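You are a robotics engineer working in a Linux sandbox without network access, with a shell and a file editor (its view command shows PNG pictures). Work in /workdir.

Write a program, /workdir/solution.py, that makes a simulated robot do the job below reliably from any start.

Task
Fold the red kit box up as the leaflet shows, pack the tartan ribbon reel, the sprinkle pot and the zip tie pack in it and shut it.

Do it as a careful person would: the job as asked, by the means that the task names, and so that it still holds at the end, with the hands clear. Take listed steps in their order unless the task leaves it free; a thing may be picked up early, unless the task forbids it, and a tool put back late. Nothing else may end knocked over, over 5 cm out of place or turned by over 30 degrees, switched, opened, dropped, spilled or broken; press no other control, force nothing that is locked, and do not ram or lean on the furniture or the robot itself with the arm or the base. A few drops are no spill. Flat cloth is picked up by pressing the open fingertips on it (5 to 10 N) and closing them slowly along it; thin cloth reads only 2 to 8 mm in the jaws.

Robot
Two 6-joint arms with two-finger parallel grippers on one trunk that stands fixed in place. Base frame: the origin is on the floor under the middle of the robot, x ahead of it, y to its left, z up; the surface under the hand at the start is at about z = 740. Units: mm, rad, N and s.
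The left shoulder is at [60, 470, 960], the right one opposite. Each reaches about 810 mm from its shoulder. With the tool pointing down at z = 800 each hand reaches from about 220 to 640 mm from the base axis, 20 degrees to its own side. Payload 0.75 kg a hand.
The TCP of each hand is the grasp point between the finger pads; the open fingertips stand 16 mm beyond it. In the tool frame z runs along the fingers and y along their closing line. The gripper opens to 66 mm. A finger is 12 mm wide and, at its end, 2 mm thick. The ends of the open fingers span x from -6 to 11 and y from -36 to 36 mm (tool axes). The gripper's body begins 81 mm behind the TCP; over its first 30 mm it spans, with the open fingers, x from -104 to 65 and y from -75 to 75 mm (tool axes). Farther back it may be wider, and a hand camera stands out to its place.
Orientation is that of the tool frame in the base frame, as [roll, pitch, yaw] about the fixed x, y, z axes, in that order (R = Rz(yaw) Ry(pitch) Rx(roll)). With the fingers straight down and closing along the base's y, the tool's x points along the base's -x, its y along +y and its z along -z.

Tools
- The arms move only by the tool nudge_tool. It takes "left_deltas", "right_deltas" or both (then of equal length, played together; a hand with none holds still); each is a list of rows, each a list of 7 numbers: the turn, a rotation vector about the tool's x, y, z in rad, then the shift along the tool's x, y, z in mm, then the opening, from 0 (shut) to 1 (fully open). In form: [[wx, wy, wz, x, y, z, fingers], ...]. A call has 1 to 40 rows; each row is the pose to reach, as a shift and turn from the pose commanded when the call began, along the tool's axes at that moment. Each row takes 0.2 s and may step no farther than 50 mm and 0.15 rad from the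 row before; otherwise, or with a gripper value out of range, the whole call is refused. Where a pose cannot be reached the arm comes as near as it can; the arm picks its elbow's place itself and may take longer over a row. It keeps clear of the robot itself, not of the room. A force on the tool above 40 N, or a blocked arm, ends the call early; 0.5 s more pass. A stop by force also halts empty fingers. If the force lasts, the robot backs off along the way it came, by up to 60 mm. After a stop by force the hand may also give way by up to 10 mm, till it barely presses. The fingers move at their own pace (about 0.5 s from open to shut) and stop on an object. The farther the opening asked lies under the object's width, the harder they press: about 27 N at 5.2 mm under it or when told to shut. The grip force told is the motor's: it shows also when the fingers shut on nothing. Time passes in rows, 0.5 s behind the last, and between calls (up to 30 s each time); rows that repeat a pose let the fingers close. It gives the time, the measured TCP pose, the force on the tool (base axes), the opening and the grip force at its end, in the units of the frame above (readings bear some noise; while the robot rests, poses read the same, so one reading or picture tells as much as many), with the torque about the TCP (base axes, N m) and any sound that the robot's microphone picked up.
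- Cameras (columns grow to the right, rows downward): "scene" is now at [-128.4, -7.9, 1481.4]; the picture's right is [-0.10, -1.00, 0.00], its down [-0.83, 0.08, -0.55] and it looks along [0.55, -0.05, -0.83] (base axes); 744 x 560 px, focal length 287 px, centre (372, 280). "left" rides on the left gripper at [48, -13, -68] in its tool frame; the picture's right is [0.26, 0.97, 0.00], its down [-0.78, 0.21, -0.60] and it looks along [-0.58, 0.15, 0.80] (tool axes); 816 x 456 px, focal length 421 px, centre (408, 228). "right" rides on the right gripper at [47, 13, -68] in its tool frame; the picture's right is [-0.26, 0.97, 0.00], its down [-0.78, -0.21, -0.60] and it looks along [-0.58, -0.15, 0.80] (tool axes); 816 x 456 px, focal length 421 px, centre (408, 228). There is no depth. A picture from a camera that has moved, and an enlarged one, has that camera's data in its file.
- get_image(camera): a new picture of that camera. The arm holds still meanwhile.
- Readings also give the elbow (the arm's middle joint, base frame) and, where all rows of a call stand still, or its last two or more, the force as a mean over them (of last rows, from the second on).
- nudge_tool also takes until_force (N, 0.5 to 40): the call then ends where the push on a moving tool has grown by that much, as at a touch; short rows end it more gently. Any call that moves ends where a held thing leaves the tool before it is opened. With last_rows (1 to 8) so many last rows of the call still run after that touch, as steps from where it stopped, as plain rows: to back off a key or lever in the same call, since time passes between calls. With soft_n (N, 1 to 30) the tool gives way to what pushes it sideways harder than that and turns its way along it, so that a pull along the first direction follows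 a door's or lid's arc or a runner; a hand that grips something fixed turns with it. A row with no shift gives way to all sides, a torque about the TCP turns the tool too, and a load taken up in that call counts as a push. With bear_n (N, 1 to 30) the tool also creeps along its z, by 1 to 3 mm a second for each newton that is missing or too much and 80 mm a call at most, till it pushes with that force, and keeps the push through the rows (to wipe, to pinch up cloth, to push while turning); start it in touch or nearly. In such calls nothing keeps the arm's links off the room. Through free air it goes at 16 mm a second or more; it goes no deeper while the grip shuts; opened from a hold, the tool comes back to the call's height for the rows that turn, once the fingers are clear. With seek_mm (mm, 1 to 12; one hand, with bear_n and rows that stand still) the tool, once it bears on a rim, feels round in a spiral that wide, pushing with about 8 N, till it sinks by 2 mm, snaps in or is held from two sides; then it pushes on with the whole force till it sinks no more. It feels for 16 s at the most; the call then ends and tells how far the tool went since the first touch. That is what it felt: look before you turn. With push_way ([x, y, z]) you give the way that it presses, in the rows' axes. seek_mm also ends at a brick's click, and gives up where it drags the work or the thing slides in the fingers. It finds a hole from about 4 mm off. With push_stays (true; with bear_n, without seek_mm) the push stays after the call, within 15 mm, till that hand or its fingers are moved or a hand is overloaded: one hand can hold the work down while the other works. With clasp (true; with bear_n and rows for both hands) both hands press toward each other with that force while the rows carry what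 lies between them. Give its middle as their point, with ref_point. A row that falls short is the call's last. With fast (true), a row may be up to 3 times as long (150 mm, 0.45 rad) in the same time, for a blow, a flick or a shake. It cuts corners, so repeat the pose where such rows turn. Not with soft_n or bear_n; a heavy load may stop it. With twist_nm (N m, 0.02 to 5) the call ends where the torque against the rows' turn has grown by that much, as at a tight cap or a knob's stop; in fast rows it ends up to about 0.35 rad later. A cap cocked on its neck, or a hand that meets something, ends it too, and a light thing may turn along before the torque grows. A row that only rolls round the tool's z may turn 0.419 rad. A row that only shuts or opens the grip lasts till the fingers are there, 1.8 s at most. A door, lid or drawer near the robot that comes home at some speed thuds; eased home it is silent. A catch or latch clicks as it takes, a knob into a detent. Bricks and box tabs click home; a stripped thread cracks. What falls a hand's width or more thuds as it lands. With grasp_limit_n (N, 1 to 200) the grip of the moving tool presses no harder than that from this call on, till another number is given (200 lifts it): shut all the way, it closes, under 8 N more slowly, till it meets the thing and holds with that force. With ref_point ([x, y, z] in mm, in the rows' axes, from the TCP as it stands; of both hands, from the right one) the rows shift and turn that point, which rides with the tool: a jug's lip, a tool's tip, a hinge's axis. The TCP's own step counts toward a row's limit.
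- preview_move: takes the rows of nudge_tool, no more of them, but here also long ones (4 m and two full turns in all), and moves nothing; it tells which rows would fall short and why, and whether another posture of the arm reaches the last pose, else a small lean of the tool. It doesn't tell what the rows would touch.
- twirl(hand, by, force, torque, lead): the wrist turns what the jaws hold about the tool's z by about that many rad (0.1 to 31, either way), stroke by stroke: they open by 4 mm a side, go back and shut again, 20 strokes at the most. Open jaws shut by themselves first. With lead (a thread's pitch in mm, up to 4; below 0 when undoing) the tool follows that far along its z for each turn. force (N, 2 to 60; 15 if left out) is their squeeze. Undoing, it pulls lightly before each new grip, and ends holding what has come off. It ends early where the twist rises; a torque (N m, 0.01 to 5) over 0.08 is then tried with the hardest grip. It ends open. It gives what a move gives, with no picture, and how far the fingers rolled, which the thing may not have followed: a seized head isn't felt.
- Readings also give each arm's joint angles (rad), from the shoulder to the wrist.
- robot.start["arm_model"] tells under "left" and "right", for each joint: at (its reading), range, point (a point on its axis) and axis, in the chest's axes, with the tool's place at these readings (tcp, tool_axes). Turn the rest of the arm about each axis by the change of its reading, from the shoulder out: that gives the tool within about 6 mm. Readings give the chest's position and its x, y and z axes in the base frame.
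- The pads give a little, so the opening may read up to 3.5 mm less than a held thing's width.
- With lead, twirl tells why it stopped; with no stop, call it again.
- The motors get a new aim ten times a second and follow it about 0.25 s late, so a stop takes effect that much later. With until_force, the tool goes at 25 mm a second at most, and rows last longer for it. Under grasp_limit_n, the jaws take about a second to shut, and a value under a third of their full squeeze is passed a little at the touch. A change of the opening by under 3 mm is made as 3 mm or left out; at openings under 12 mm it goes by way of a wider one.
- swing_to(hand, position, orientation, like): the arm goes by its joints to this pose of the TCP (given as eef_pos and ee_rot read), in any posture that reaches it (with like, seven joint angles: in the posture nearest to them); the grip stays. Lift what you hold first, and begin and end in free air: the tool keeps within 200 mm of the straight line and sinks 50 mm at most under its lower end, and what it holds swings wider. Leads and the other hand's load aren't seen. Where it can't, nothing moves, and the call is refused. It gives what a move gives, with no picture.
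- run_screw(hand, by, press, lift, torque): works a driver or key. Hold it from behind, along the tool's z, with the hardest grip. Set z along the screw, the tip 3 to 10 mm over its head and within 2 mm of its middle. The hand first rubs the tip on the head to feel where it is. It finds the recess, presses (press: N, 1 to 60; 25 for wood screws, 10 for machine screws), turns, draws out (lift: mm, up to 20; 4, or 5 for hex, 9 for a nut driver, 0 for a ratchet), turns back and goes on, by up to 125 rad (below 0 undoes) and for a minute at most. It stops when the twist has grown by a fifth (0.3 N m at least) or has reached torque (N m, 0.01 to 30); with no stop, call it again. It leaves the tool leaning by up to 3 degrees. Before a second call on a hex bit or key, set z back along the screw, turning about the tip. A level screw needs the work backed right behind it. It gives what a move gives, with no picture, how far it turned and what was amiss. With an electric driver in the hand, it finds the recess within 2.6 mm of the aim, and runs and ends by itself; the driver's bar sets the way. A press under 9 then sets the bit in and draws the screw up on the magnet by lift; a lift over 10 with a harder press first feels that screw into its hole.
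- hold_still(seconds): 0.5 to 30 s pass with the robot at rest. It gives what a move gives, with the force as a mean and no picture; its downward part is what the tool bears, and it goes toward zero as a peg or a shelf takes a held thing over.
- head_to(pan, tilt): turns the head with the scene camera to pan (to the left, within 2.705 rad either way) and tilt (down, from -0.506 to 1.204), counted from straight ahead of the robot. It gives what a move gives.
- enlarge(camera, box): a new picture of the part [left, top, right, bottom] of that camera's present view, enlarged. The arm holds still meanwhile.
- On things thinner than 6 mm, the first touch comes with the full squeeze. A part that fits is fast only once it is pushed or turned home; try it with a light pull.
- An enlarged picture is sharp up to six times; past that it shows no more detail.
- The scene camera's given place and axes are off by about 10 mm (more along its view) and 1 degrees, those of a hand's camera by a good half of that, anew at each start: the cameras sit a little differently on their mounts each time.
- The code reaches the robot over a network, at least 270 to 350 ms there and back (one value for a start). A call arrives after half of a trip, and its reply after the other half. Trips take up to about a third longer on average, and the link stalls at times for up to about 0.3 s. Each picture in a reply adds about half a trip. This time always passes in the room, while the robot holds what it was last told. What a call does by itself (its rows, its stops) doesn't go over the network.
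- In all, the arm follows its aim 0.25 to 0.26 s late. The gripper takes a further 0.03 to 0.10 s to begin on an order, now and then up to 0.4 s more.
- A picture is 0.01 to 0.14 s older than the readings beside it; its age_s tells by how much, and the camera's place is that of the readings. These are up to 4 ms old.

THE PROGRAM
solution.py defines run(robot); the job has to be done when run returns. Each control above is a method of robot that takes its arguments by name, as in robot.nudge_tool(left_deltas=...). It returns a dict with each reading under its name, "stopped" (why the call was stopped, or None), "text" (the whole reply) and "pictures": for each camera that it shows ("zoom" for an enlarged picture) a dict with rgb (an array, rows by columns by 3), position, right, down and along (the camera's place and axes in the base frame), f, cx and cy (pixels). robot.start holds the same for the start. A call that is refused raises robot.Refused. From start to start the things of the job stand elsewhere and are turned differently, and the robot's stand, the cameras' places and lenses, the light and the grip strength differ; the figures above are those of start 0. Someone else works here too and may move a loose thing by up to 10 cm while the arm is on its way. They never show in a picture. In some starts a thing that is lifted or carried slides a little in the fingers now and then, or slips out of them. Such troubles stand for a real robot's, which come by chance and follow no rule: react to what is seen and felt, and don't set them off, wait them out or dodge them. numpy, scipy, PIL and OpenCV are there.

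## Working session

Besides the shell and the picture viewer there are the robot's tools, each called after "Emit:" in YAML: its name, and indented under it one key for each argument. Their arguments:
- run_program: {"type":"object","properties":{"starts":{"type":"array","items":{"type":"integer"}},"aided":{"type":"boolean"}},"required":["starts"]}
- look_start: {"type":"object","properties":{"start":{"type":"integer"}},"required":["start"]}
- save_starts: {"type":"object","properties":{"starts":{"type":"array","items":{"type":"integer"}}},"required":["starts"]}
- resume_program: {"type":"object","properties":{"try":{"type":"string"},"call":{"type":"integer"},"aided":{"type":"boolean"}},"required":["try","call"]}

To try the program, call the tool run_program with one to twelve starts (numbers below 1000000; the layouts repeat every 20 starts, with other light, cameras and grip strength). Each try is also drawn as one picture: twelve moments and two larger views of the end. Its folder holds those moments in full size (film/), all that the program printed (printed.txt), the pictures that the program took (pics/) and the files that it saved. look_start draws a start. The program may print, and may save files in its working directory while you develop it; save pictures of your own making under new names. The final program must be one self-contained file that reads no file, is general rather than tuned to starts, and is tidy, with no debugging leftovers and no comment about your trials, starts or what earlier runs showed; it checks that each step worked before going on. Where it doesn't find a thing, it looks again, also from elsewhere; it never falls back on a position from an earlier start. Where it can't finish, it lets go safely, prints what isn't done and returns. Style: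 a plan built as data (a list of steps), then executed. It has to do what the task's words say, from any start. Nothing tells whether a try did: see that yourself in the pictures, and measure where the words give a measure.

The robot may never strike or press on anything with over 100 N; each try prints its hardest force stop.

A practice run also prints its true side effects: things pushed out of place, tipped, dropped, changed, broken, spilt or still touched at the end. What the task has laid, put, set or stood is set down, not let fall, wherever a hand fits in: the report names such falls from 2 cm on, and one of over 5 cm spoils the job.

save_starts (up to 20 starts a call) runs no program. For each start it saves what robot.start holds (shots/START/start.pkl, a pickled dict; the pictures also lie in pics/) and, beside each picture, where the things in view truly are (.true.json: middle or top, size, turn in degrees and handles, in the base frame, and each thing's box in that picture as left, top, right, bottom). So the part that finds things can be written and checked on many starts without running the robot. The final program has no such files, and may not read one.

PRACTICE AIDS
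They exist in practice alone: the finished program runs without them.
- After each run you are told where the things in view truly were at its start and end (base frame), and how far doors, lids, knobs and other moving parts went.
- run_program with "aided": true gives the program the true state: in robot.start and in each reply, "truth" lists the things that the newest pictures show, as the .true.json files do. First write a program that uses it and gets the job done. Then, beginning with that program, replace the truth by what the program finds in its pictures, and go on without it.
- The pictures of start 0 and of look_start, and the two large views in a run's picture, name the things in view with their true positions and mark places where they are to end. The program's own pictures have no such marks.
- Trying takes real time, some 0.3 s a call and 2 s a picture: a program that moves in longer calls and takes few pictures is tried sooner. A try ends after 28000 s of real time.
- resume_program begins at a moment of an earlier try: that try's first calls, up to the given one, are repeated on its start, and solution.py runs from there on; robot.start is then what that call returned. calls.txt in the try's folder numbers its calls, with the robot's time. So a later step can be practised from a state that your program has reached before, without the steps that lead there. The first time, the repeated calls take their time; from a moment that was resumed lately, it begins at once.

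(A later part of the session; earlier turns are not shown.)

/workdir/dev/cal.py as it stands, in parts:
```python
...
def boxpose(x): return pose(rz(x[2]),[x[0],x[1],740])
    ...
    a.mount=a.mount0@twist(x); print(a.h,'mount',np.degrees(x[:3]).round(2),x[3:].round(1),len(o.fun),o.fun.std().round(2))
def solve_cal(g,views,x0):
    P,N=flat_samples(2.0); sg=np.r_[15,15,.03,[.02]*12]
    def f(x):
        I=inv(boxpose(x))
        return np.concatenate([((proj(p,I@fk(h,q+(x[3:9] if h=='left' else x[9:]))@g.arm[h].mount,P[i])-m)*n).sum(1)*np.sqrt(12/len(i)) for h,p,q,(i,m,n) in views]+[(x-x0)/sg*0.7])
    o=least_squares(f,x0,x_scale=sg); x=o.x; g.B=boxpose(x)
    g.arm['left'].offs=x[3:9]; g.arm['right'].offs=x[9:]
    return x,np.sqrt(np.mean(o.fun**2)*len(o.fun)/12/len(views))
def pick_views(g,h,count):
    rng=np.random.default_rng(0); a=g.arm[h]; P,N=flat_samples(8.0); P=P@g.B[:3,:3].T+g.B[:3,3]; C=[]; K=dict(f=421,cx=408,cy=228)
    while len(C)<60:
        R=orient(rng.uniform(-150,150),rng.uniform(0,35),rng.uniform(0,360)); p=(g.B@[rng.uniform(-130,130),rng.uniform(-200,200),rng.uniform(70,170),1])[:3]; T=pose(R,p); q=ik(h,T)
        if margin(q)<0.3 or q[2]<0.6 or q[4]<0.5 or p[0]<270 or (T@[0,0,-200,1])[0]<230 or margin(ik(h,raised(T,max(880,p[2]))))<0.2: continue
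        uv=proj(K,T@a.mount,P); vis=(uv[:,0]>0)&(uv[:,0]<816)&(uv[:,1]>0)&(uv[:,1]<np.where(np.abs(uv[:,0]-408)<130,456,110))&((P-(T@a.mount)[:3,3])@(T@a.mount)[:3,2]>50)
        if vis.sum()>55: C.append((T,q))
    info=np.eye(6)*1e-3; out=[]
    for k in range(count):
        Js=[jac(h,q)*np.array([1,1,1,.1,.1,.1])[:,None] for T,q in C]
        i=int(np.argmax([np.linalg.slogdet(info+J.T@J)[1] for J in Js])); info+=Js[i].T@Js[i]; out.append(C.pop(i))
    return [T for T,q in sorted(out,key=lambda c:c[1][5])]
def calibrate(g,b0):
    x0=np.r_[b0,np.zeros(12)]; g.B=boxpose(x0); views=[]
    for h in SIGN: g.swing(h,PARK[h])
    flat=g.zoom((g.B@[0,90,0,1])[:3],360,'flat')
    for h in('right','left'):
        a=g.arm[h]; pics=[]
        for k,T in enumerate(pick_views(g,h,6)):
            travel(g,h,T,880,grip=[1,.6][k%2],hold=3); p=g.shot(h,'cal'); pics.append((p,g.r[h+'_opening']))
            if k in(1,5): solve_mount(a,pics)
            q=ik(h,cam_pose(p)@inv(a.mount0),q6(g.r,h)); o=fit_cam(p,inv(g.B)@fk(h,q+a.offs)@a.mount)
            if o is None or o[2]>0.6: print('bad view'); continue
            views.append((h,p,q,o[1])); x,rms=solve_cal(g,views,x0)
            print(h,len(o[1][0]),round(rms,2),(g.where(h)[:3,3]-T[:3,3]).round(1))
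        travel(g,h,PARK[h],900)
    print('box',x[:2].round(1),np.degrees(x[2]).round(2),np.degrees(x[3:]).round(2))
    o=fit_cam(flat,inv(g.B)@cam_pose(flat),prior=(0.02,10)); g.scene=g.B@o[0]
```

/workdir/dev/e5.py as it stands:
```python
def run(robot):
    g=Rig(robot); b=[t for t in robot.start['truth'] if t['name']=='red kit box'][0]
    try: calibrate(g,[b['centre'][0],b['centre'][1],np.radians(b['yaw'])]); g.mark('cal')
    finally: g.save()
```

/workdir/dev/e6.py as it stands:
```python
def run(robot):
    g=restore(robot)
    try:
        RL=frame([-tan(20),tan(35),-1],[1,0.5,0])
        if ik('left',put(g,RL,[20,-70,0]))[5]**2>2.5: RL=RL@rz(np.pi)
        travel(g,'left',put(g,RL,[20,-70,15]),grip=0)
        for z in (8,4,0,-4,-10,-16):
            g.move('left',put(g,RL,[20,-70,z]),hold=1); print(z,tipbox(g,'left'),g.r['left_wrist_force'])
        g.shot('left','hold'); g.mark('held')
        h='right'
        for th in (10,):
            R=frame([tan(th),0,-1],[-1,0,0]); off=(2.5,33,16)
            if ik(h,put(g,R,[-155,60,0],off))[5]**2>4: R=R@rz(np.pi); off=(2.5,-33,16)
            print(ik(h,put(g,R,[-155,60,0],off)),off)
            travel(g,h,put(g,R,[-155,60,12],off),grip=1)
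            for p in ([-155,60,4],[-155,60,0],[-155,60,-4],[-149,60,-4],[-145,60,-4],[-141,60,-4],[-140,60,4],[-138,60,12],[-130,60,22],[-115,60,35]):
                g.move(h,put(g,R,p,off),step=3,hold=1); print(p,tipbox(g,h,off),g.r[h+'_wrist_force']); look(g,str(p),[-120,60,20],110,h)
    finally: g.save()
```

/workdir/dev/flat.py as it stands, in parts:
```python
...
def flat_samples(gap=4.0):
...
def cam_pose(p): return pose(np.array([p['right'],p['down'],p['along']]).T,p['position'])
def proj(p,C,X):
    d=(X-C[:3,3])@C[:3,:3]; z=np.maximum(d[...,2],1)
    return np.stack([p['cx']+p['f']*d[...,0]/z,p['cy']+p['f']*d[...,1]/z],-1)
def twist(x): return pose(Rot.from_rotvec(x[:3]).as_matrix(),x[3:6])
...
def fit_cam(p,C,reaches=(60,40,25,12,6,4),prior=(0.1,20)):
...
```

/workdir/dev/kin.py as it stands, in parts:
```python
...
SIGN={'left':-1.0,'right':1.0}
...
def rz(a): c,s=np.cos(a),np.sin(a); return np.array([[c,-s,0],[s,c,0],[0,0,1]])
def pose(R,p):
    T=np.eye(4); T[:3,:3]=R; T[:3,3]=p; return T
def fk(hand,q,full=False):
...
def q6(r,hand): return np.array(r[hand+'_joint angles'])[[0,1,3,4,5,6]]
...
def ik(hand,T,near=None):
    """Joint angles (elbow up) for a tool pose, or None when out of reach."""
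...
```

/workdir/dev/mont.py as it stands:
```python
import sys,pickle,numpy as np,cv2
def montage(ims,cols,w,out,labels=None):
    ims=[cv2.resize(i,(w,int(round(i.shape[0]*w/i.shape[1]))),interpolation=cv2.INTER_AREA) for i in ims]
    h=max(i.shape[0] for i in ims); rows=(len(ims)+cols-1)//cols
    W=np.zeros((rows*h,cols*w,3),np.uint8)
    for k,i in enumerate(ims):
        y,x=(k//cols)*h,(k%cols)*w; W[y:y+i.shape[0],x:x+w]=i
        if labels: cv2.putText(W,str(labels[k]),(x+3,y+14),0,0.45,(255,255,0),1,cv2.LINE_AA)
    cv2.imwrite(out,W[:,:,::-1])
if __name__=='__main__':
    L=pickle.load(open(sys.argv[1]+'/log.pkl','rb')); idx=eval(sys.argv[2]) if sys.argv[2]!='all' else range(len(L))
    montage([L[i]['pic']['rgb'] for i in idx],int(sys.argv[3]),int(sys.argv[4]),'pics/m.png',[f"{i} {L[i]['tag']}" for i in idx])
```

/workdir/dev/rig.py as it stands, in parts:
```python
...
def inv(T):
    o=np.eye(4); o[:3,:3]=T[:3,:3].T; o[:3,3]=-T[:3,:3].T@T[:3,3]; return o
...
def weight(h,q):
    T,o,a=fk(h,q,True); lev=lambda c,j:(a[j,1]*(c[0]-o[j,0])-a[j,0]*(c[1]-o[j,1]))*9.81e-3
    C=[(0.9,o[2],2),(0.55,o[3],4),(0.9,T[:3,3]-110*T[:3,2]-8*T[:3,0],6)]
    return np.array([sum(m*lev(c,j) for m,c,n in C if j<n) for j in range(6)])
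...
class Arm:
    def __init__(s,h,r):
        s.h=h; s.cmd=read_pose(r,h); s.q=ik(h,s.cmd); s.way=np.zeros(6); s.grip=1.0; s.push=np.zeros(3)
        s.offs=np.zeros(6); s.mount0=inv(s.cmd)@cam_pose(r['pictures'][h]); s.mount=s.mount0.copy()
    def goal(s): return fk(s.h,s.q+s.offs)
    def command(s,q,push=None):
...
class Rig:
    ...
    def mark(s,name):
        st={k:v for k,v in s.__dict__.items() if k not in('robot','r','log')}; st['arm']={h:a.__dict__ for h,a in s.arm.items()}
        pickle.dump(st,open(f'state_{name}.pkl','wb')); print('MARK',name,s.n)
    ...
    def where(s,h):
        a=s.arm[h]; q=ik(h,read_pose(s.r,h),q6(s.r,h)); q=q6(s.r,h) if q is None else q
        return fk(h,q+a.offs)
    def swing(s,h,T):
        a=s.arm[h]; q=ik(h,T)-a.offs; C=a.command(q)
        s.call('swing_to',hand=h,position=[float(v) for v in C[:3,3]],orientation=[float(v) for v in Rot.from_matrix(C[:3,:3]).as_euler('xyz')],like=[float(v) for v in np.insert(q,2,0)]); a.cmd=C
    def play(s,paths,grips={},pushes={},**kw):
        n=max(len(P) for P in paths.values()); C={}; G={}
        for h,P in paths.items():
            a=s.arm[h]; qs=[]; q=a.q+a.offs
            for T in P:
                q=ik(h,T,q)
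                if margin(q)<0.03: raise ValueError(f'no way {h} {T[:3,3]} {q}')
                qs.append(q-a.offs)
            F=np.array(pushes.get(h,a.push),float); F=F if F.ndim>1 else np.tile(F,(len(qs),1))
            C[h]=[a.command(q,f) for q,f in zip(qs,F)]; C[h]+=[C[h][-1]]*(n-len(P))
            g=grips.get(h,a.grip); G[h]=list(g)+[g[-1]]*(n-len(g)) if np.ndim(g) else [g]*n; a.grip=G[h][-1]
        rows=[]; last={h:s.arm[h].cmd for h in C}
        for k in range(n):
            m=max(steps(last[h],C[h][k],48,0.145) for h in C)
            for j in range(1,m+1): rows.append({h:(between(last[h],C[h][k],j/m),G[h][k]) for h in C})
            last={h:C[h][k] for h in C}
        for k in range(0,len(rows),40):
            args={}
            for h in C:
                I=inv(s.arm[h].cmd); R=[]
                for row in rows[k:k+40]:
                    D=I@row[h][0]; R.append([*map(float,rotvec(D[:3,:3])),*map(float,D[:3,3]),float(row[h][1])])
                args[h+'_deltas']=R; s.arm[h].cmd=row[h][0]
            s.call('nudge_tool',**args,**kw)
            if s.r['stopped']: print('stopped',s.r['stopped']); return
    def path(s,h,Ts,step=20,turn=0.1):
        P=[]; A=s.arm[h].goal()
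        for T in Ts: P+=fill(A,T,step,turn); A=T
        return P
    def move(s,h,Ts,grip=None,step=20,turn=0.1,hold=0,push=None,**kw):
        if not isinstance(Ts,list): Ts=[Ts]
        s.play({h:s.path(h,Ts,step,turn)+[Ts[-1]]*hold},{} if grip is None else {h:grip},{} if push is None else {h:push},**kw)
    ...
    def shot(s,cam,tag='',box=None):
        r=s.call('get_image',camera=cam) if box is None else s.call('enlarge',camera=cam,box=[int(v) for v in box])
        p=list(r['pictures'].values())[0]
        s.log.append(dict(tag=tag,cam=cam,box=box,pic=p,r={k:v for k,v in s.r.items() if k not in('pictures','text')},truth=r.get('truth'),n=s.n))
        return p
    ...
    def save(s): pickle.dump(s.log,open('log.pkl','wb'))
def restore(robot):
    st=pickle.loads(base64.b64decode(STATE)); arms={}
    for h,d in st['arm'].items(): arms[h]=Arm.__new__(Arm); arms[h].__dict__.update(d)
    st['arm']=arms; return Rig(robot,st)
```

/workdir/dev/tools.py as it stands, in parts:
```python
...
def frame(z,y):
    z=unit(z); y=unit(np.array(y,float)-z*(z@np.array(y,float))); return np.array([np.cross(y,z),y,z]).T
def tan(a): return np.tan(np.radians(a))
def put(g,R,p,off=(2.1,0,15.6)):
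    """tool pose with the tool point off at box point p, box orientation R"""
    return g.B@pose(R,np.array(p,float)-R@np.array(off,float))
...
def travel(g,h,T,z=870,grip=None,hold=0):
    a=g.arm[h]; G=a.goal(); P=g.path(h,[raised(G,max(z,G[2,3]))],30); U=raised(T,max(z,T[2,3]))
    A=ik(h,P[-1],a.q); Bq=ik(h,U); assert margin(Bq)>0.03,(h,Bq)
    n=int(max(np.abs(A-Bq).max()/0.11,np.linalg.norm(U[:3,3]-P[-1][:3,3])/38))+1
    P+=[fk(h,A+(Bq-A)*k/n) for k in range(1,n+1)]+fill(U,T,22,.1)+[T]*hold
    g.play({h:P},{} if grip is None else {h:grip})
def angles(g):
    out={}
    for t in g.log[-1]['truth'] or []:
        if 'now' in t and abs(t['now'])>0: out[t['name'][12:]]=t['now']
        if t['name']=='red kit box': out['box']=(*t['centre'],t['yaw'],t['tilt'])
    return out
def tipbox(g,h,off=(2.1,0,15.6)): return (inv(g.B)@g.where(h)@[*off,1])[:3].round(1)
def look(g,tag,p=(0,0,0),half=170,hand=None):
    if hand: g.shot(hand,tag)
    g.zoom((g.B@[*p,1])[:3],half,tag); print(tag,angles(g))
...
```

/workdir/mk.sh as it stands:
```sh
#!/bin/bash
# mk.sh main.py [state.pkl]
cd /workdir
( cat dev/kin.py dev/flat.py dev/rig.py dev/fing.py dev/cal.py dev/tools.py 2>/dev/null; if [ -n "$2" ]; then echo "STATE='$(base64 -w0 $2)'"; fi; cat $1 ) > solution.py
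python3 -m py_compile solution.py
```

Emit:
run_program:
  starts: [14]
  aided: true

```text
start 14: the program ran to its end; ended at 77 s after 29 calls; force stops 0; side effects: none; picture: runs/010_start14/film.png
truly, at the start (base frame, mm): red kit box middle [374.0, -83.0, 741.0], turned -180.0 degrees; tartan ribbon reel middle [309.0, 228.0, 756.0], turned -92.0 degrees; red kit box inside top [374.0, -85.0, 743.0], turned -180.0 degrees; sprinkle pot middle [394.0, 225.0, 757.0], turned -92.0 degrees; zip tie pack middle [479.0, 222.0, 754.0], turned -92.0 degrees; towel middle [480.0, 433.0, 761.0], its own corners [[614.0, 447.0, 742.0], [541.0, 495.0, 741.0], [345.0, 369.0, 763.0], [471.0, 448.0, 783.0]], 21% lying open; trims tray middle [399.0, 225.0, 746.0], turned -92.0 degrees; red kit box front wall middle [373.0, 44.0, 741.0], turned to -0.0 degrees (shut 90.0, open 0.0); red kit box right side middle [252.0, -84.0, 741.0], turned to 0.0 degrees (shut 90.0, open 0.0); red kit box wall top middle [373.0, 73.0, 741.0], turned to -0.0 degrees (shut 90.0, open 0.0); red kit box right front ear middle [251.0, 44.0, 741.0], turned to -0.0 degrees (shut 90.0, open 0.0); red kit box left side middle [496.0, -83.0, 741.0], turned to 0.0 degrees (shut 90.0, open 0.0); red kit box inner wall middle [373.0, 101.0, 741.0], turned to 0.0 degrees (shut 90.0, open 0.0); red kit box back wall middle [375.0, -211.0, 741.0], turned to -0.0 degrees (shut 90.0, open 0.0); red kit box left front ear middle [495.0, 45.0, 741.0], turned to -0.0 degrees (shut 90.0, open 0.0); red kit box right back ear middle [253.0, -211.0, 741.0], turned to 0.0 degrees (shut 90.0, open 0.0)
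truly, at the end (base frame, mm): red kit box middle [374.0, -83.0, 741.0], turned -180.0 degrees; tartan ribbon reel middle [309.0, 228.0, 756.0], turned -92.0 degrees; red kit box inside top [374.0, -85.0, 743.0], turned -180.0 degrees; sprinkle pot middle [394.0, 225.0, 757.0], turned -92.0 degrees; zip tie pack middle [479.0, 222.0, 754.0], turned -92.0 degrees; towel middle [480.0, 433.0, 761.0], its own corners [[614.0, 447.0, 742.0], [541.0, 495.0, 741.0], [345.0, 369.0, 763.0], [471.0, 448.0, 783.0]], 21% lying open; red kit box lid flap middle [376.0, -450.0, 741.0], turned to 0.0 degrees (shut 90.0, open 0.0); red t-shirt middle [524.0, -703.0, 772.0], its own corners (two of the hem, then the upper outer ends) [[520.0, -624.0, 741.0], [528.0, -696.0, 741.0], [426.0, -752.0, 741.0], [601.0, -648.0, 741.0]], the middle of its top edge [501.0, -787.0, 745.0], 21% lying open; red kit box right lid wing middle [263.0, -337.0, 741.0], turned to 0.0 degrees (shut 90.0, open 0.0); red kit box lid middle [375.0, -333.0, 741.0], turned to 0.0 degrees (shut 90.0, open 0.0); trims tray middle [399.0, 225.0, 746.0], turned -92.0 degrees; red kit box left lid wing middle [488.0, -335.0, 741.0], turned to 0.0 degrees (shut 90.0, open 0.0); red kit box back wall middle [375.0, -211.0, 741.0], turned to -0.0 degrees (shut 90.0, open 0.0); red kit box right back ear middle [253.0, -211.0, 741.0], turned to 0.0 degrees (shut 90.0, open 0.0)
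truly, parts that move: red kit box front wall turns from 90 (shut) to 0 (open) degrees: -0 at the start, -0 to -0 on the way, -0 at the end; red kit box right side turns from 90 (shut) to 0 (open) degrees: 0 at the start, 0 to 0 on the way, 0 at the end; red kit box wall top turns from 90 (shut) to 0 (open) degrees: -0 at the start, -0 to -0 on the way, -0 at the end; red kit box right front ear turns from 90 (shut) to 0 (open) degrees: -0 at the start, -0 to -0 on the way, -0 at the end; red kit box left side turns from 90 (shut) to 0 (open) degrees: 0 at the start, 0 to 0 on the way, 0 at the end; red kit box inner wall turns from 90 (shut) to 0 (open) degrees: 0 at the start, 0 to 0 on the way, 0 at the end; red kit box back wall turns from 90 (shut) to 0 (open) degrees: -0 at the start, -0 to -0 on the way, -0 at the end; red kit box left front ear turns from 90 (shut) to 0 (open) degrees: -0 at the start, -0 to -0 on the way, -0 at the end
right 256 0.19 [ 3.1 -1.2 -1.2]
right mount [ 0.42 -0.05 -0.81] [-1.1  0.2  2.2] 248 0.34
right 275 0.29 [-4.  -1.9 -0.1]
right 252 0.38 [ 1.   0.8 -1.4]
right 152 1.42 [-1.9  3.5  1. ]
right 374 1.42 [ 0.  -1.3  0.4]
right mount [ 0.4  -0.03 -0.82] [-1.1  0.2  2.3] 747 0.26
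right 212 1.42 [-0.5  1.2 -0.3]
left 622 1.32 [ 0.3  0.5 -3.2]
left mount [-0.51  0.15 -0.21] [ 0.6 -0.   0.3] 258 0.2
left 404 1.25 [-2.   0.6 -1.7]
left 396 1.21 [-1.6 -0.3 -0.9]
left 309 1.17 [-0.1  2.   0.3]
left 296 1.12 [ 1.2  0.1 -1.2]
left mount [-0.53  0.18 -0.22] [ 0.5 -0.   0.3] 707 0.22
left 236 1.17 [-2.4  1.  -2.2]
box [373.4 -80.8] -179.87 [ 0.63 -0.16  0.32 -1.36 -0.31  1.18 -0.27  0.1   0.12  1.25 -0.28 -0.5 ]
MARK cal 29
```

```bash
cd /workdir; cat > dev/t10.py <<'EOF'
import sys; sys.path.insert(0,'dev')
from kin import *
from mont import montage
for f in('flat','rig','fing'): exec(open(f'dev/{f}.py').read())
S=pickle.load(open('runs/010_start14/state_cal.pkl','rb')); B=pose(rz(np.radians(180.2)),[374,-83,740])
for h in SIGN:
  a=S['arm'][h]
  for run in('010','004'):
    for e in pickle.load(open(f'runs/{run}_start14/log.pkl','rb')):
        if e['tag']!='cal' or e['cam']!=h: continue
        p=e['pic']; q=ik(h,cam_pose(p)@inv(a['mount0']),q6(e['r'],h))
        if q is None: continue
        o=fit_cam(p,inv(B)@fk(h,q+a['offs'])@a['mount'])
        if o is None or o[2]>.45 or np.degrees(o[3][:3]).max()>0.15: continue
        qt=ik(h,B@o[0]@inv(a['mount']),q)
        if qt is not None and abs(q[4])>.4: print(h,run,q.round(2),np.degrees(qt-q).round(2),weight(h,q)[3:].round(2),len(o[1][0]))
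EOF
python3 dev/t10.py
```

```text
left 010 [ 0.8   0.33  1.95  0.57  0.57 -1.06] [ 0.62  0.36 -0.34 -1.08 -0.16  0.94] [-0.2   0.18  0.  ] 622
left 010 [ 0.62  0.89  1.04  0.53  1.28 -0.84] [ 0.71  0.18 -0.07 -1.15 -0.4   1.14] [-0.4  -0.04  0.03] 404
left 010 [ 1.19  0.64  1.34 -0.39  0.68 -0.7 ] [ 0.43  0.15 -0.24 -0.82 -0.32  0.68] [ 0.12  0.37 -0.04] 396
left 010 [ 1.11  0.54  1.46 -0.49  1.05 -0.33] [ 0.46  0.17 -0.15 -0.98 -0.44  0.89] [ 0.27  0.1  -0.03] 310
left 004 [ 1.06  0.44  1.63 -0.04  0.98 -0.75] [ 0.45  0.3  -0.34 -0.96 -0.22  0.78] [-0.02  0.12 -0.01] 362
left 004 [ 0.91  0.84  0.9   0.15  1.45 -0.74] [ 0.56  0.14 -0.07 -1.12 -0.39  1.1 ] [-0.16  0.01  0.01] 215
left 004 [ 0.97  0.69  1.22 -0.04  1.21  0.04] [ 0.4   0.13 -0.18 -0.84 -0.21  0.73] [ 0.03  0.08 -0.  ] 325
left 004 [ 1.17  0.56  1.49 -0.1   1.01  0.83] [ 0.35  0.08 -0.17 -0.92 -0.27  0.71] [ 0.11  0.11 -0.  ] 263
left 004 [0.86 0.98 0.87 0.26 1.31 1.28] [ 0.53 -0.16  0.41 -1.   -0.61  0.94] [-0.12  0.    0.  ] 164
left 004 [ 1.06  0.75  1.02 -0.1   1.3   1.67] [ 0.58 -0.07  0.37 -1.28 -0.68  1.24] [0.14 0.05 0.01] 234
left 004 [0.99 0.35 1.82 0.55 0.58 0.03] [ 0.37  0.16  0.08 -0.4  -0.37  0.1 ] [-0.16  0.29  0.03] 435
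left 004 [ 1.14  0.76  1.03 -0.06  1.4  -0.71] [ 0.39  0.2  -0.34 -0.99 -0.16  0.88] [-0.    0.02 -0.  ] 238
left 004 [1.01 0.54 1.59 0.41 0.92 0.11] [ 0.4   0.14 -0.11 -0.86 -0.21  0.63] [-0.19  0.11  0.02] 336
left 004 [ 0.83  0.35  1.69  0.39  0.79 -0.03] [ 0.48  0.19 -0.04 -0.86 -0.27  0.75] [-0.18  0.27  0.02] 296
right 010 [ 0.48  0.62  1.61  0.8   0.84 -1.53] [-0.26  0.21 -0.34  0.6  -0.05  0.02] [-0.37 -0.07  0.01] 258
right 010 [ 1.22  0.66  1.32 -0.44  1.5   2.25] [-0.28 -0.04  0.37  1.07 -0.22 -0.54] [ 0.35 -0.31 -0.  ] 374
right 004 [0.67 0.7  1.23 0.2  1.81 1.59] [-0.05 -0.59  0.97  1.11 -0.63 -0.2 ] [-0.08 -0.44 -0.04] 285
right 004 [ 0.18 -0.39  2.07  0.97  1.49  1.05] [ 0.04 -0.46  1.03  1.4  -1.03 -0.56] [-0.61 -0.03  0.03] 638
right 004 [0.27 1.01 0.53 1.14 2.04 1.9 ] [-0.12 -0.77  1.96  1.02 -1.05 -1.25] [-0.61 -0.13 -0.03] 334
```

```bash
cd /workdir; python3 - <<'EOF'
s=open('dev/cal.py').read()
a=s.index("def solve_cal"); b=s.index("def pick_views")
s=s[:a]+'''def solve_cal(g,views,x0):
    P,N=flat_samples(2.0); sg=np.r_[15,15,.03,np.tile(np.r_[[.02]*6,.005,.005,.001,2,2,1],2)]
    def f(x):
        I=inv(boxpose(x)); Y={'left':x[3:15],'right':x[15:]}
        return np.concatenate([((proj(p,I@fk(h,q+Y[h][:6])@twist(Y[h][6:])@g.arm[h].mount,P[i])-m)*n).sum(1)*np.sqrt(12/len(i)) for h,p,q,(i,m,n) in views]+[(x-x0)/sg*0.7])
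    o=least_squares(f,x0,x_scale=sg); x=o.x; g.B=boxpose(x)
    for h,y in(('left',x[3:15]),('right',x[15:])): g.arm[h].offs=y[:6]; g.arm[h].tool=twist(y[6:])
    return x,np.sqrt(np.mean(o.fun**2)*len(o.fun)/12/len(views))
'''+s[b:]
s=s.replace("np.zeros(12)]","np.zeros(24)]").replace("fk(h,q+a.offs)@a.mount","fk(h,q+a.offs)@a.tool@a.mount").replace("pick_views(g,h,6)","pick_views(g,h,8)").replace("k in(1,5)","k in(1,7)")
s=s.replace("np.degrees(x[3:]).round(2))","[(np.degrees(y[:9]).round(2),y[9:].round(1)) for y in(x[3:15],x[15:])])")
s=s.replace("            print(h,len(o[1][0]),round(rms,2),(g.where(h)[:3,3]-T[:3,3]).round(1))\n","        print(h,len(views),round(rms,2))\n")
open('dev/cal.py','w').write(s)
s=open('dev/rig.py').read()
s=s.replace("s.offs=np.zeros(6);","s.offs=np.zeros(6); s.tool=np.eye(4);").replace("def goal(s): return fk(s.h,s.q+s.offs)","def goal(s): return fk(s.h,s.q+s.offs)@s.tool\n    def solve(s,T,near=None): return ik(s.h,T@inv(s.tool),near)")
s=s.replace("return fk(h,q+a.offs)\n","return fk(h,q+a.offs)@a.tool\n").replace("q=ik(h,T)-a.offs","q=a.solve(T)-a.offs").replace("q=ik(h,T,q)\n","q=a.solve(T,q)\n")
open('dev/rig.py','w').write(s)
EOF
./mk.sh dev/e5.py
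```

```text
(no output)
```

Emit:
run_program:
  starts: [14]
  aided: true

```text
start 14: the program ran to its end; ended at 97 s after 37 calls; force stops 0; side effects: none; picture: runs/011_start14/film.png
truly, at the start (base frame, mm): red kit box middle [374.0, -83.0, 741.0], turned -180.0 degrees; tartan ribbon reel middle [309.0, 228.0, 756.0], turned -92.0 degrees; red kit box inside top [374.0, -85.0, 743.0], turned -180.0 degrees; sprinkle pot middle [394.0, 225.0, 757.0], turned -92.0 degrees; zip tie pack middle [479.0, 222.0, 754.0], turned -92.0 degrees; towel middle [480.0, 433.0, 761.0], its own corners [[614.0, 447.0, 742.0], [541.0, 495.0, 741.0], [345.0, 369.0, 763.0], [471.0, 448.0, 783.0]], 21% lying open; trims tray middle [399.0, 225.0, 746.0], turned -92.0 degrees; red kit box front wall middle [373.0, 44.0, 741.0], turned to -0.0 degrees (shut 90.0, open 0.0); red kit box right side middle [252.0, -84.0, 741.0], turned to 0.0 degrees (shut 90.0, open 0.0); red kit box wall top middle [373.0, 73.0, 741.0], turned to -0.0 degrees (shut 90.0, open 0.0); red kit box right front ear middle [251.0, 44.0, 741.0], turned to -0.0 degrees (shut 90.0, open 0.0); red kit box left side middle [496.0, -83.0, 741.0], turned to 0.0 degrees (shut 90.0, open 0.0); red kit box inner wall middle [373.0, 101.0, 741.0], turned to 0.0 degrees (shut 90.0, open 0.0); red kit box back wall middle [375.0, -211.0, 741.0], turned to -0.0 degrees (shut 90.0, open 0.0); red kit box left front ear middle [495.0, 45.0, 741.0], turned to -0.0 degrees (shut 90.0, open 0.0); red kit box right back ear middle [253.0, -211.0, 741.0], turned to 0.0 degrees (shut 90.0, open 0.0)
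truly, at the end (base frame, mm): red kit box middle [374.0, -83.0, 741.0], turned -180.0 degrees; tartan ribbon reel middle [309.0, 228.0, 756.0], turned -92.0 degrees; red kit box inside top [374.0, -85.0, 743.0], turned -180.0 degrees; sprinkle pot middle [394.0, 225.0, 757.0], turned -92.0 degrees; zip tie pack middle [479.0, 222.0, 754.0], turned -92.0 degrees; red kit box lid flap middle [376.0, -450.0, 741.0], turned to 0.0 degrees (shut 90.0, open 0.0); towel middle [480.0, 433.0, 761.0], its own corners [[614.0, 447.0, 742.0], [541.0, 495.0, 741.0], [345.0, 369.0, 763.0], [471.0, 448.0, 783.0]], 21% lying open; red t-shirt middle [524.0, -703.0, 772.0], its own corners (two of the hem, then the upper outer ends) [[520.0, -624.0, 741.0], [528.0, -696.0, 741.0], [426.0, -752.0, 741.0], [601.0, -648.0, 741.0]], the middle of its top edge [501.0, -787.0, 745.0], 21% lying open; red kit box lid middle [375.0, -333.0, 741.0], turned to 0.0 degrees (shut 90.0, open 0.0); red kit box right lid wing middle [263.0, -337.0, 741.0], turned to 0.0 degrees (shut 90.0, open 0.0); trims tray middle [399.0, 225.0, 746.0], turned -92.0 degrees; red kit box left lid wing middle [488.0, -335.0, 741.0], turned to 0.0 degrees (shut 90.0, open 0.0); red kit box back wall middle [375.0, -211.0, 741.0], turned to -0.0 degrees (shut 90.0, open 0.0); red kit box right back ear middle [253.0, -211.0, 741.0], turned to 0.0 degrees (shut 90.0, open 0.0)
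truly, parts that move: red kit box front wall turns from 90 (shut) to 0 (open) degrees: -0 at the start, -0 to -0 on the way, -0 at the end; red kit box right side turns from 90 (shut) to 0 (open) degrees: 0 at the start, 0 to 0 on the way, 0 at the end; red kit box wall top turns from 90 (shut) to 0 (open) degrees: -0 at the start, -0 to -0 on the way, -0 at the end; red kit box right front ear turns from 90 (shut) to 0 (open) degrees: -0 at the start, -0 to -0 on the way, -0 at the end; red kit box left side turns from 90 (shut) to 0 (open) degrees: 0 at the start, 0 to 0 on the way, 0 at the end; red kit box inner wall turns from 90 (shut) to 0 (open) degrees: 0 at the start, 0 to 0 on the way, 0 at the end; red kit box back wall turns from 90 (shut) to 0 (open) degrees: -0 at the start, -0 to -0 on the way, -0 at the end; red kit box left front ear turns from 90 (shut) to 0 (open) degrees: -0 at the start, -0 to -0 on the way, -0 at the end
right mount [ 0.39 -0.03 -0.81] [-1.1  0.2  2.3] 239 0.29
right mount [ 0.4  -0.02 -0.81] [-1.1  0.2  2.3] 951 0.26
right 8 0.62
left mount [-0.51  0.15 -0.21] [ 0.6 -0.   0.3] 236 0.24
left mount [-0.54  0.19 -0.22] [ 0.5 -0.1  0.3] 940 0.21
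left 16 0.6
box [373.6 -83.5] -179.94 [(array([ 0.72, -0.12,  0.06, -1.32, -0.3 ,  1.12,  0.1 , -0.01, -0.  ]), array([-0.5,  0.2,  2.2])), (array([-0.37, -0.11,  0.41,  1.13, -0.29, -0.7 ,  0.05, -0.03, -0.  ]), array([ 0.7, -1.5, -0.1]))]
MARK cal 37
```

```bash
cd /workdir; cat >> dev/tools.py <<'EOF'
def bdir(g,v): return g.B[:3,:3]@np.array(v,float)
def hold(g,h,R,p,N=10):
    travel(g,h,put(g,R,[p[0],p[1],16]),grip=0); g.move(h,put(g,R,[p[0],p[1],4]),step=4)
    g.play({h:[g.arm[h].goal()]*4},{},{h:[[0,0,-N*k/3] for k in(1,2,3,3)]}); print('hold',tipbox(g,h),g.r[h+'_wrist_force'])
def rebox(g):
    t=[t for t in g.log[-1]['truth'] if t['name']=='red kit box']
    if t: g.B=boxpose([t[0]['centre'][0],t[0]['centre'][1],np.radians(t[0]['yaw'])])
EOF
cat > dev/e7.py <<'EOF'
def run(robot):
    g=restore(robot)
    try:
        RL=frame([-tan(8),tan(18),-1],[0.5,1,0])
        if ik('left',put(g,RL,[20,-70,0]))[5]**2>2.5: RL=RL@rz(np.pi)
        print(ik('left',put(g,RL,[0,-70,0])))
        hold(g,'left',RL,[0,-70],12); look(g,'held',[0,0,0]); g.mark('held')
        h='right'
        for th in (12,25,40):
            R=frame([0,-tan(th),-1],[0,-1,0]); off=(2.1,-34.5,15.6)
            print(th,ik(h,put(g,R,[0,397,0],off)))
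            travel(g,h,put(g,R,[0,398,12],off),grip=1)
            for p,F in (([0,398,0],[0,0,-2]),([0,390,0],[0,-1,-1]),([0,389,0],[0,-5,0]),([0,389,3],[0,-5,0]),([0,388,7],[0,-4,0]),([0,385,14],[0,-3,0])):
                g.move(h,put(g,R,p,off),step=2,hold=1,push=bdir(g,F)); print(p,tipbox(g,h,off),g.r[h+'_wrist_force'],end=' '); g.shot(h,str(p)); print(angles(g))
            g.move(h,put(g,R,[0,402,14],off),step=5,push=[0,0,0]); g.shot(h,'off'); print(angles(g))
    finally: g.save()
EOF
./mk.sh dev/e7.py runs/011_start14/state_cal.pkl
```

```text
(no output)
```

Emit:
resume_program:
  try: "011_start14"
  call: 37
  aided: true

```text
start 14: the program ran to its end; ended at 161 s after 49 calls; force stops 0; side effects: kit box is still touched; picture: runs/012_start14/film.png
truly, at the start (base frame, mm): red kit box middle [374.0, -83.0, 741.0], turned -180.0 degrees; tartan ribbon reel middle [309.0, 228.0, 756.0], turned -92.0 degrees; red kit box inside top [374.0, -85.0, 743.0], turned -180.0 degrees; sprinkle pot middle [394.0, 225.0, 757.0], turned -92.0 degrees; zip tie pack middle [479.0, 222.0, 754.0], turned -92.0 degrees; towel middle [480.0, 433.0, 761.0], its own corners [[614.0, 447.0, 742.0], [541.0, 495.0, 741.0], [345.0, 369.0, 763.0], [471.0, 448.0, 783.0]], 21% lying open; trims tray middle [399.0, 225.0, 746.0], turned -92.0 degrees; red kit box front wall middle [373.0, 44.0, 741.0], turned to -0.0 degrees (shut 90.0, open 0.0); red kit box right side middle [252.0, -84.0, 741.0], turned to 0.0 degrees (shut 90.0, open 0.0); red kit box wall top middle [373.0, 73.0, 741.0], turned to -0.0 degrees (shut 90.0, open 0.0); red kit box right front ear middle [251.0, 44.0, 741.0], turned to -0.0 degrees (shut 90.0, open 0.0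); red kit box left side middle [496.0, -83.0, 741.0], turned to 0.0 degrees (shut 90.0, open 0.0); red kit box inner wall middle [373.0, 101.0, 741.0], turned to 0.0 degrees (shut 90.0, open 0.0); red kit box back wall middle [375.0, -211.0, 741.0], turned to -0.0 degrees (shut 90.0, open 0.0); red kit box left front ear middle [495.0, 45.0, 741.0], turned to -0.0 degrees (shut 90.0, open 0.0); red kit box right back ear middle [253.0, -211.0, 741.0], turned to 0.0 degrees (shut 90.0, open 0.0)
truly, at the end (base frame, mm): red kit box middle [374.0, -83.0, 741.0], turned -180.0 degrees; tartan ribbon reel middle [309.0, 228.0, 756.0], turned -92.0 degrees; red kit box inside top [374.0, -85.0, 743.0], turned -180.0 degrees; sprinkle pot middle [394.0, 225.0, 757.0], turned -92.0 degrees; zip tie pack middle [479.0, 222.0, 754.0], turned -92.0 degrees; red kit box lid flap middle [376.0, -450.0, 742.0], turned to -0.0 degrees (shut 90.0, open 0.0); red kit box front wall middle [374.0, 44.0, 742.0], turned to 0.0 degrees (shut 90.0, open 0.0); red kit box wall top middle [373.0, 73.0, 742.0], turned to -0.0 degrees (shut 90.0, open 0.0); red kit box inner wall middle [373.0, 101.0, 742.0], turned to -0.0 degrees (shut 90.0, open 0.0); red kit box right front ear middle [251.0, 44.0, 742.0], turned to 0.0 degrees (shut 90.0, open 0.0); red kit box left front ear middle [496.0, 45.0, 742.0], turned to 0.0 degrees (shut 90.0, open 0.0); red kit box right side middle [252.0, -84.0, 741.0], turned to 0.0 degrees (shut 90.0, open 0.0); red kit box lid middle [375.0, -332.0, 742.0], turned to 0.0 degrees (shut 90.0, open 0.0); red kit box left side middle [496.0, -83.0, 741.0], turned to 0.0 degrees (shut 90.0, open 0.0); red kit box left lid wing middle [487.0, -335.0,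 742.0], turned to 0.0 degrees (shut 90.0, open 0.0); red kit box right lid wing middle [263.0, -336.0, 742.0], turned to 0.0 degrees (shut 90.0, open 0.0)
truly, parts that move: red kit box front wall turns from 90 (shut) to 0 (open) degrees: -0 at the start, -0 to -0 on the way, 0 at the end; red kit box right side turns from 90 (shut) to 0 (open) degrees: 0 at the start, 0 to 0 on the way, 0 at the end; red kit box wall top turns from 90 (shut) to 0 (open) degrees: -0 at the start, -0 to -0 on the way, -0 at the end; red kit box right front ear turns from 90 (shut) to 0 (open) degrees: -0 at the start, -0 to -0 on the way, 0 at the end; red kit box left side turns from 90 (shut) to 0 (open) degrees: 0 at the start, 0 to 0 on the way, 0 at the end; red kit box inner wall turns from 90 (shut) to 0 (open) degrees: 0 at the start, 0 to 0 on the way, -0 at the end; red kit box back wall turns from 90 (shut) to 0 (open) degrees: -0 at the start, -0 to -0 on the way, -0 at the end; red kit box left front ear turns from 90 (shut) to 0 (open) degrees: -0 at the start, -0 to -0 on the way, 0 at the end
[0.97004783 0.83358251 1.35372663 0.1090877  0.622618   0.40056935]
hold [  1.7 -70.3   3.6] [-0.3, -0.1, 17.7]
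held {'box': (374.0, -83.0, 741.0, -180.0, 0)}
MARK held 41
12 [-0.06815238  0.37495626  2.23848215  0.38946797  0.57789442 -0.40191285]
[0, 398, 0] [  3.6 397.6  -1. ] [-3.3, -1.0, 10.5] {'box': (374.0, -83.0, 741.0, -180.0, 0)}
[0, 390, 0] [  3.1 396.9  -1.2] [0.0, -11.6, 11.8] {'box': (374.0, -83.0, 741.0, -180.0, 0)}
[0, 389, 0] [  2.3 390.5  -1. ] [1.0, -8.0, 5.3] {'box': (374.0, -83.0, 741.0, -180.0, 0)}
[0, 389, 3] [  2.2 390.1   3.8] [4.7, -7.5, -6.5] {'box': (374.0, -83.0, 741.0, -180.0, 0), 'lid': 0.9}
[0, 388, 7] [  1.8 390.1   7.1] [3.6, -7.6, -6.6] {'box': (374.0, -83.0, 741.0, -180.0, 0), 'lid': 1.3}
[0, 385, 14] [  2.4 389.5  14.9] [-1.7, -9.1, -6.8] {'box': (374.0, -83.0, 741.0, -180.0, 0), 'lid': 2.6}
{'box': (374.0, -83.0, 741.0, -180.0, 0)}
25 [-0.21891608  0.41326939  2.21048369  0.66242036  0.73500461 -0.76646261]
[0, 398, 0] [  4.7 398.9  -1.3] [-4.4, -1.4, 9.3] {'box': (374.0, -83.0, 741.0, -180.0, 0)}
[0, 390, 0] [  1.1 390.2   0.6] [7.8, -4.9, -5.9] {'box': (374.0, -83.0, 741.0, -180.0, 0)}
[0, 389, 0] [  0.5 389.4   1.1] [4.9, -10.4, -4.9] {'box': (374.0, -83.0, 741.0, -180.0, 0)}
[0, 389, 3] [  0.6 389.7   4.7] [7.2, -8.0, -6.9] {'box': (374.0, -83.0, 741.0, -180.0, 0), 'lid flap': 0.1, 'lid': 0.9}
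[0, 388, 7] [  1.2 389.4   8. ] [3.0, -7.7, -6.4] {'box': (374.0, -83.0, 741.0, -180.0, 0), 'lid flap': 0.3, 'lid': 1.3}
[0, 385, 14] [  1.5 388.9  14.3] [4.3, -8.5, -7.1] {'box': (374.0, -83.0, 741.0, -180.0, 0), 'lid flap': 0.9, 'lid': 2.3}
{'box': (374.0, -83.0, 741.0, -180.0, 0), 'lid flap': 1.0}
40 [-0.36997712  0.51023206  2.14456714  0.81520017  0.96669311 -1.01253948]
[0, 398, 0] [  1.5 398.3  -1.4] [-5.2, 1.9, 4.7] {'box': (374.0, -83.0, 741.0, -180.0, 0), 'lid flap': 1.0}
[0, 390, 0] [  0.7 390.    0.8] [7.1, -5.5, -5.8] {'box': (374.0, -83.0, 741.0, -180.0, 0), 'lid flap': 1.0}
[0, 389, 0] [  0.9 385.3   1.8] [6.8, -2.2, -5.9] {'box': (374.0, -83.0, 741.0, -180.0, 0)}
[0, 389, 3] [  2.7 383.3   4.1] [7.4, -1.9, -5.8] {'box': (374.0, -83.0, 741.0, -180.0, 0)}
[0, 388, 7] [  3.1 383.1   7.3] [2.8, -0.8, -7.6] {'box': (374.0, -83.0, 741.0, -180.0, 0)}
[0, 385, 14] [  2.2 381.8  14.9] [5.8, -1.3, -7.0] {'box': (374.0, -83.0, 741.0, -180.0, 0)}
{'box': (374.0, -83.0, 741.0, -180.0, 0)}
```

```bash
cd /workdir && ls && cat mk.sh && wc -l dev/*.py && ls runs
```

```text
__pycache__
dev
geo_truth.py
mk.sh
pics
runs
shots
solution.py
start0
#!/bin/bash
# mk.sh main.py [state.pkl]
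cd /workdir
( cat dev/kin.py dev/flat.py dev/rig.py dev/fing.py dev/cal.py dev/tools.py 2>/dev/null; if [ -n "$2" ]; then echo "STATE='$(base64 -w0 $2)'"; fi; cat $1 ) > solution.py
python3 -m py_compile solution.py
   50 dev/base0.py
   44 dev/cal.py
    5 dev/crop.py
   36 dev/e1.py
   16 dev/e2.py
   15 dev/e3.py
   20 dev/e4.py
    4 dev/e5.py
   18 dev/e6.py
   16 dev/e7.py
   29 dev/fing.py
   61 dev/flat.py
   39 dev/kin.py
   12 dev/mont.py
  104 dev/rig.py
   11 dev/t1.py
   16 dev/t10.py
   26 dev/t2.py
   14 dev/t3.py
   42 dev/t4.py
   16 dev/t5.py
   21 dev/t6.py
   12 dev/t7.py
    9 dev/t8.py
   38 dev/t9.py
   34 dev/tools.py
  708 total
002_start9
003_start14
004_start14
005_start16
006_start14
007_start19
007_start5
008_start14
009_start14
010_start14
011_start14
012_start14
```

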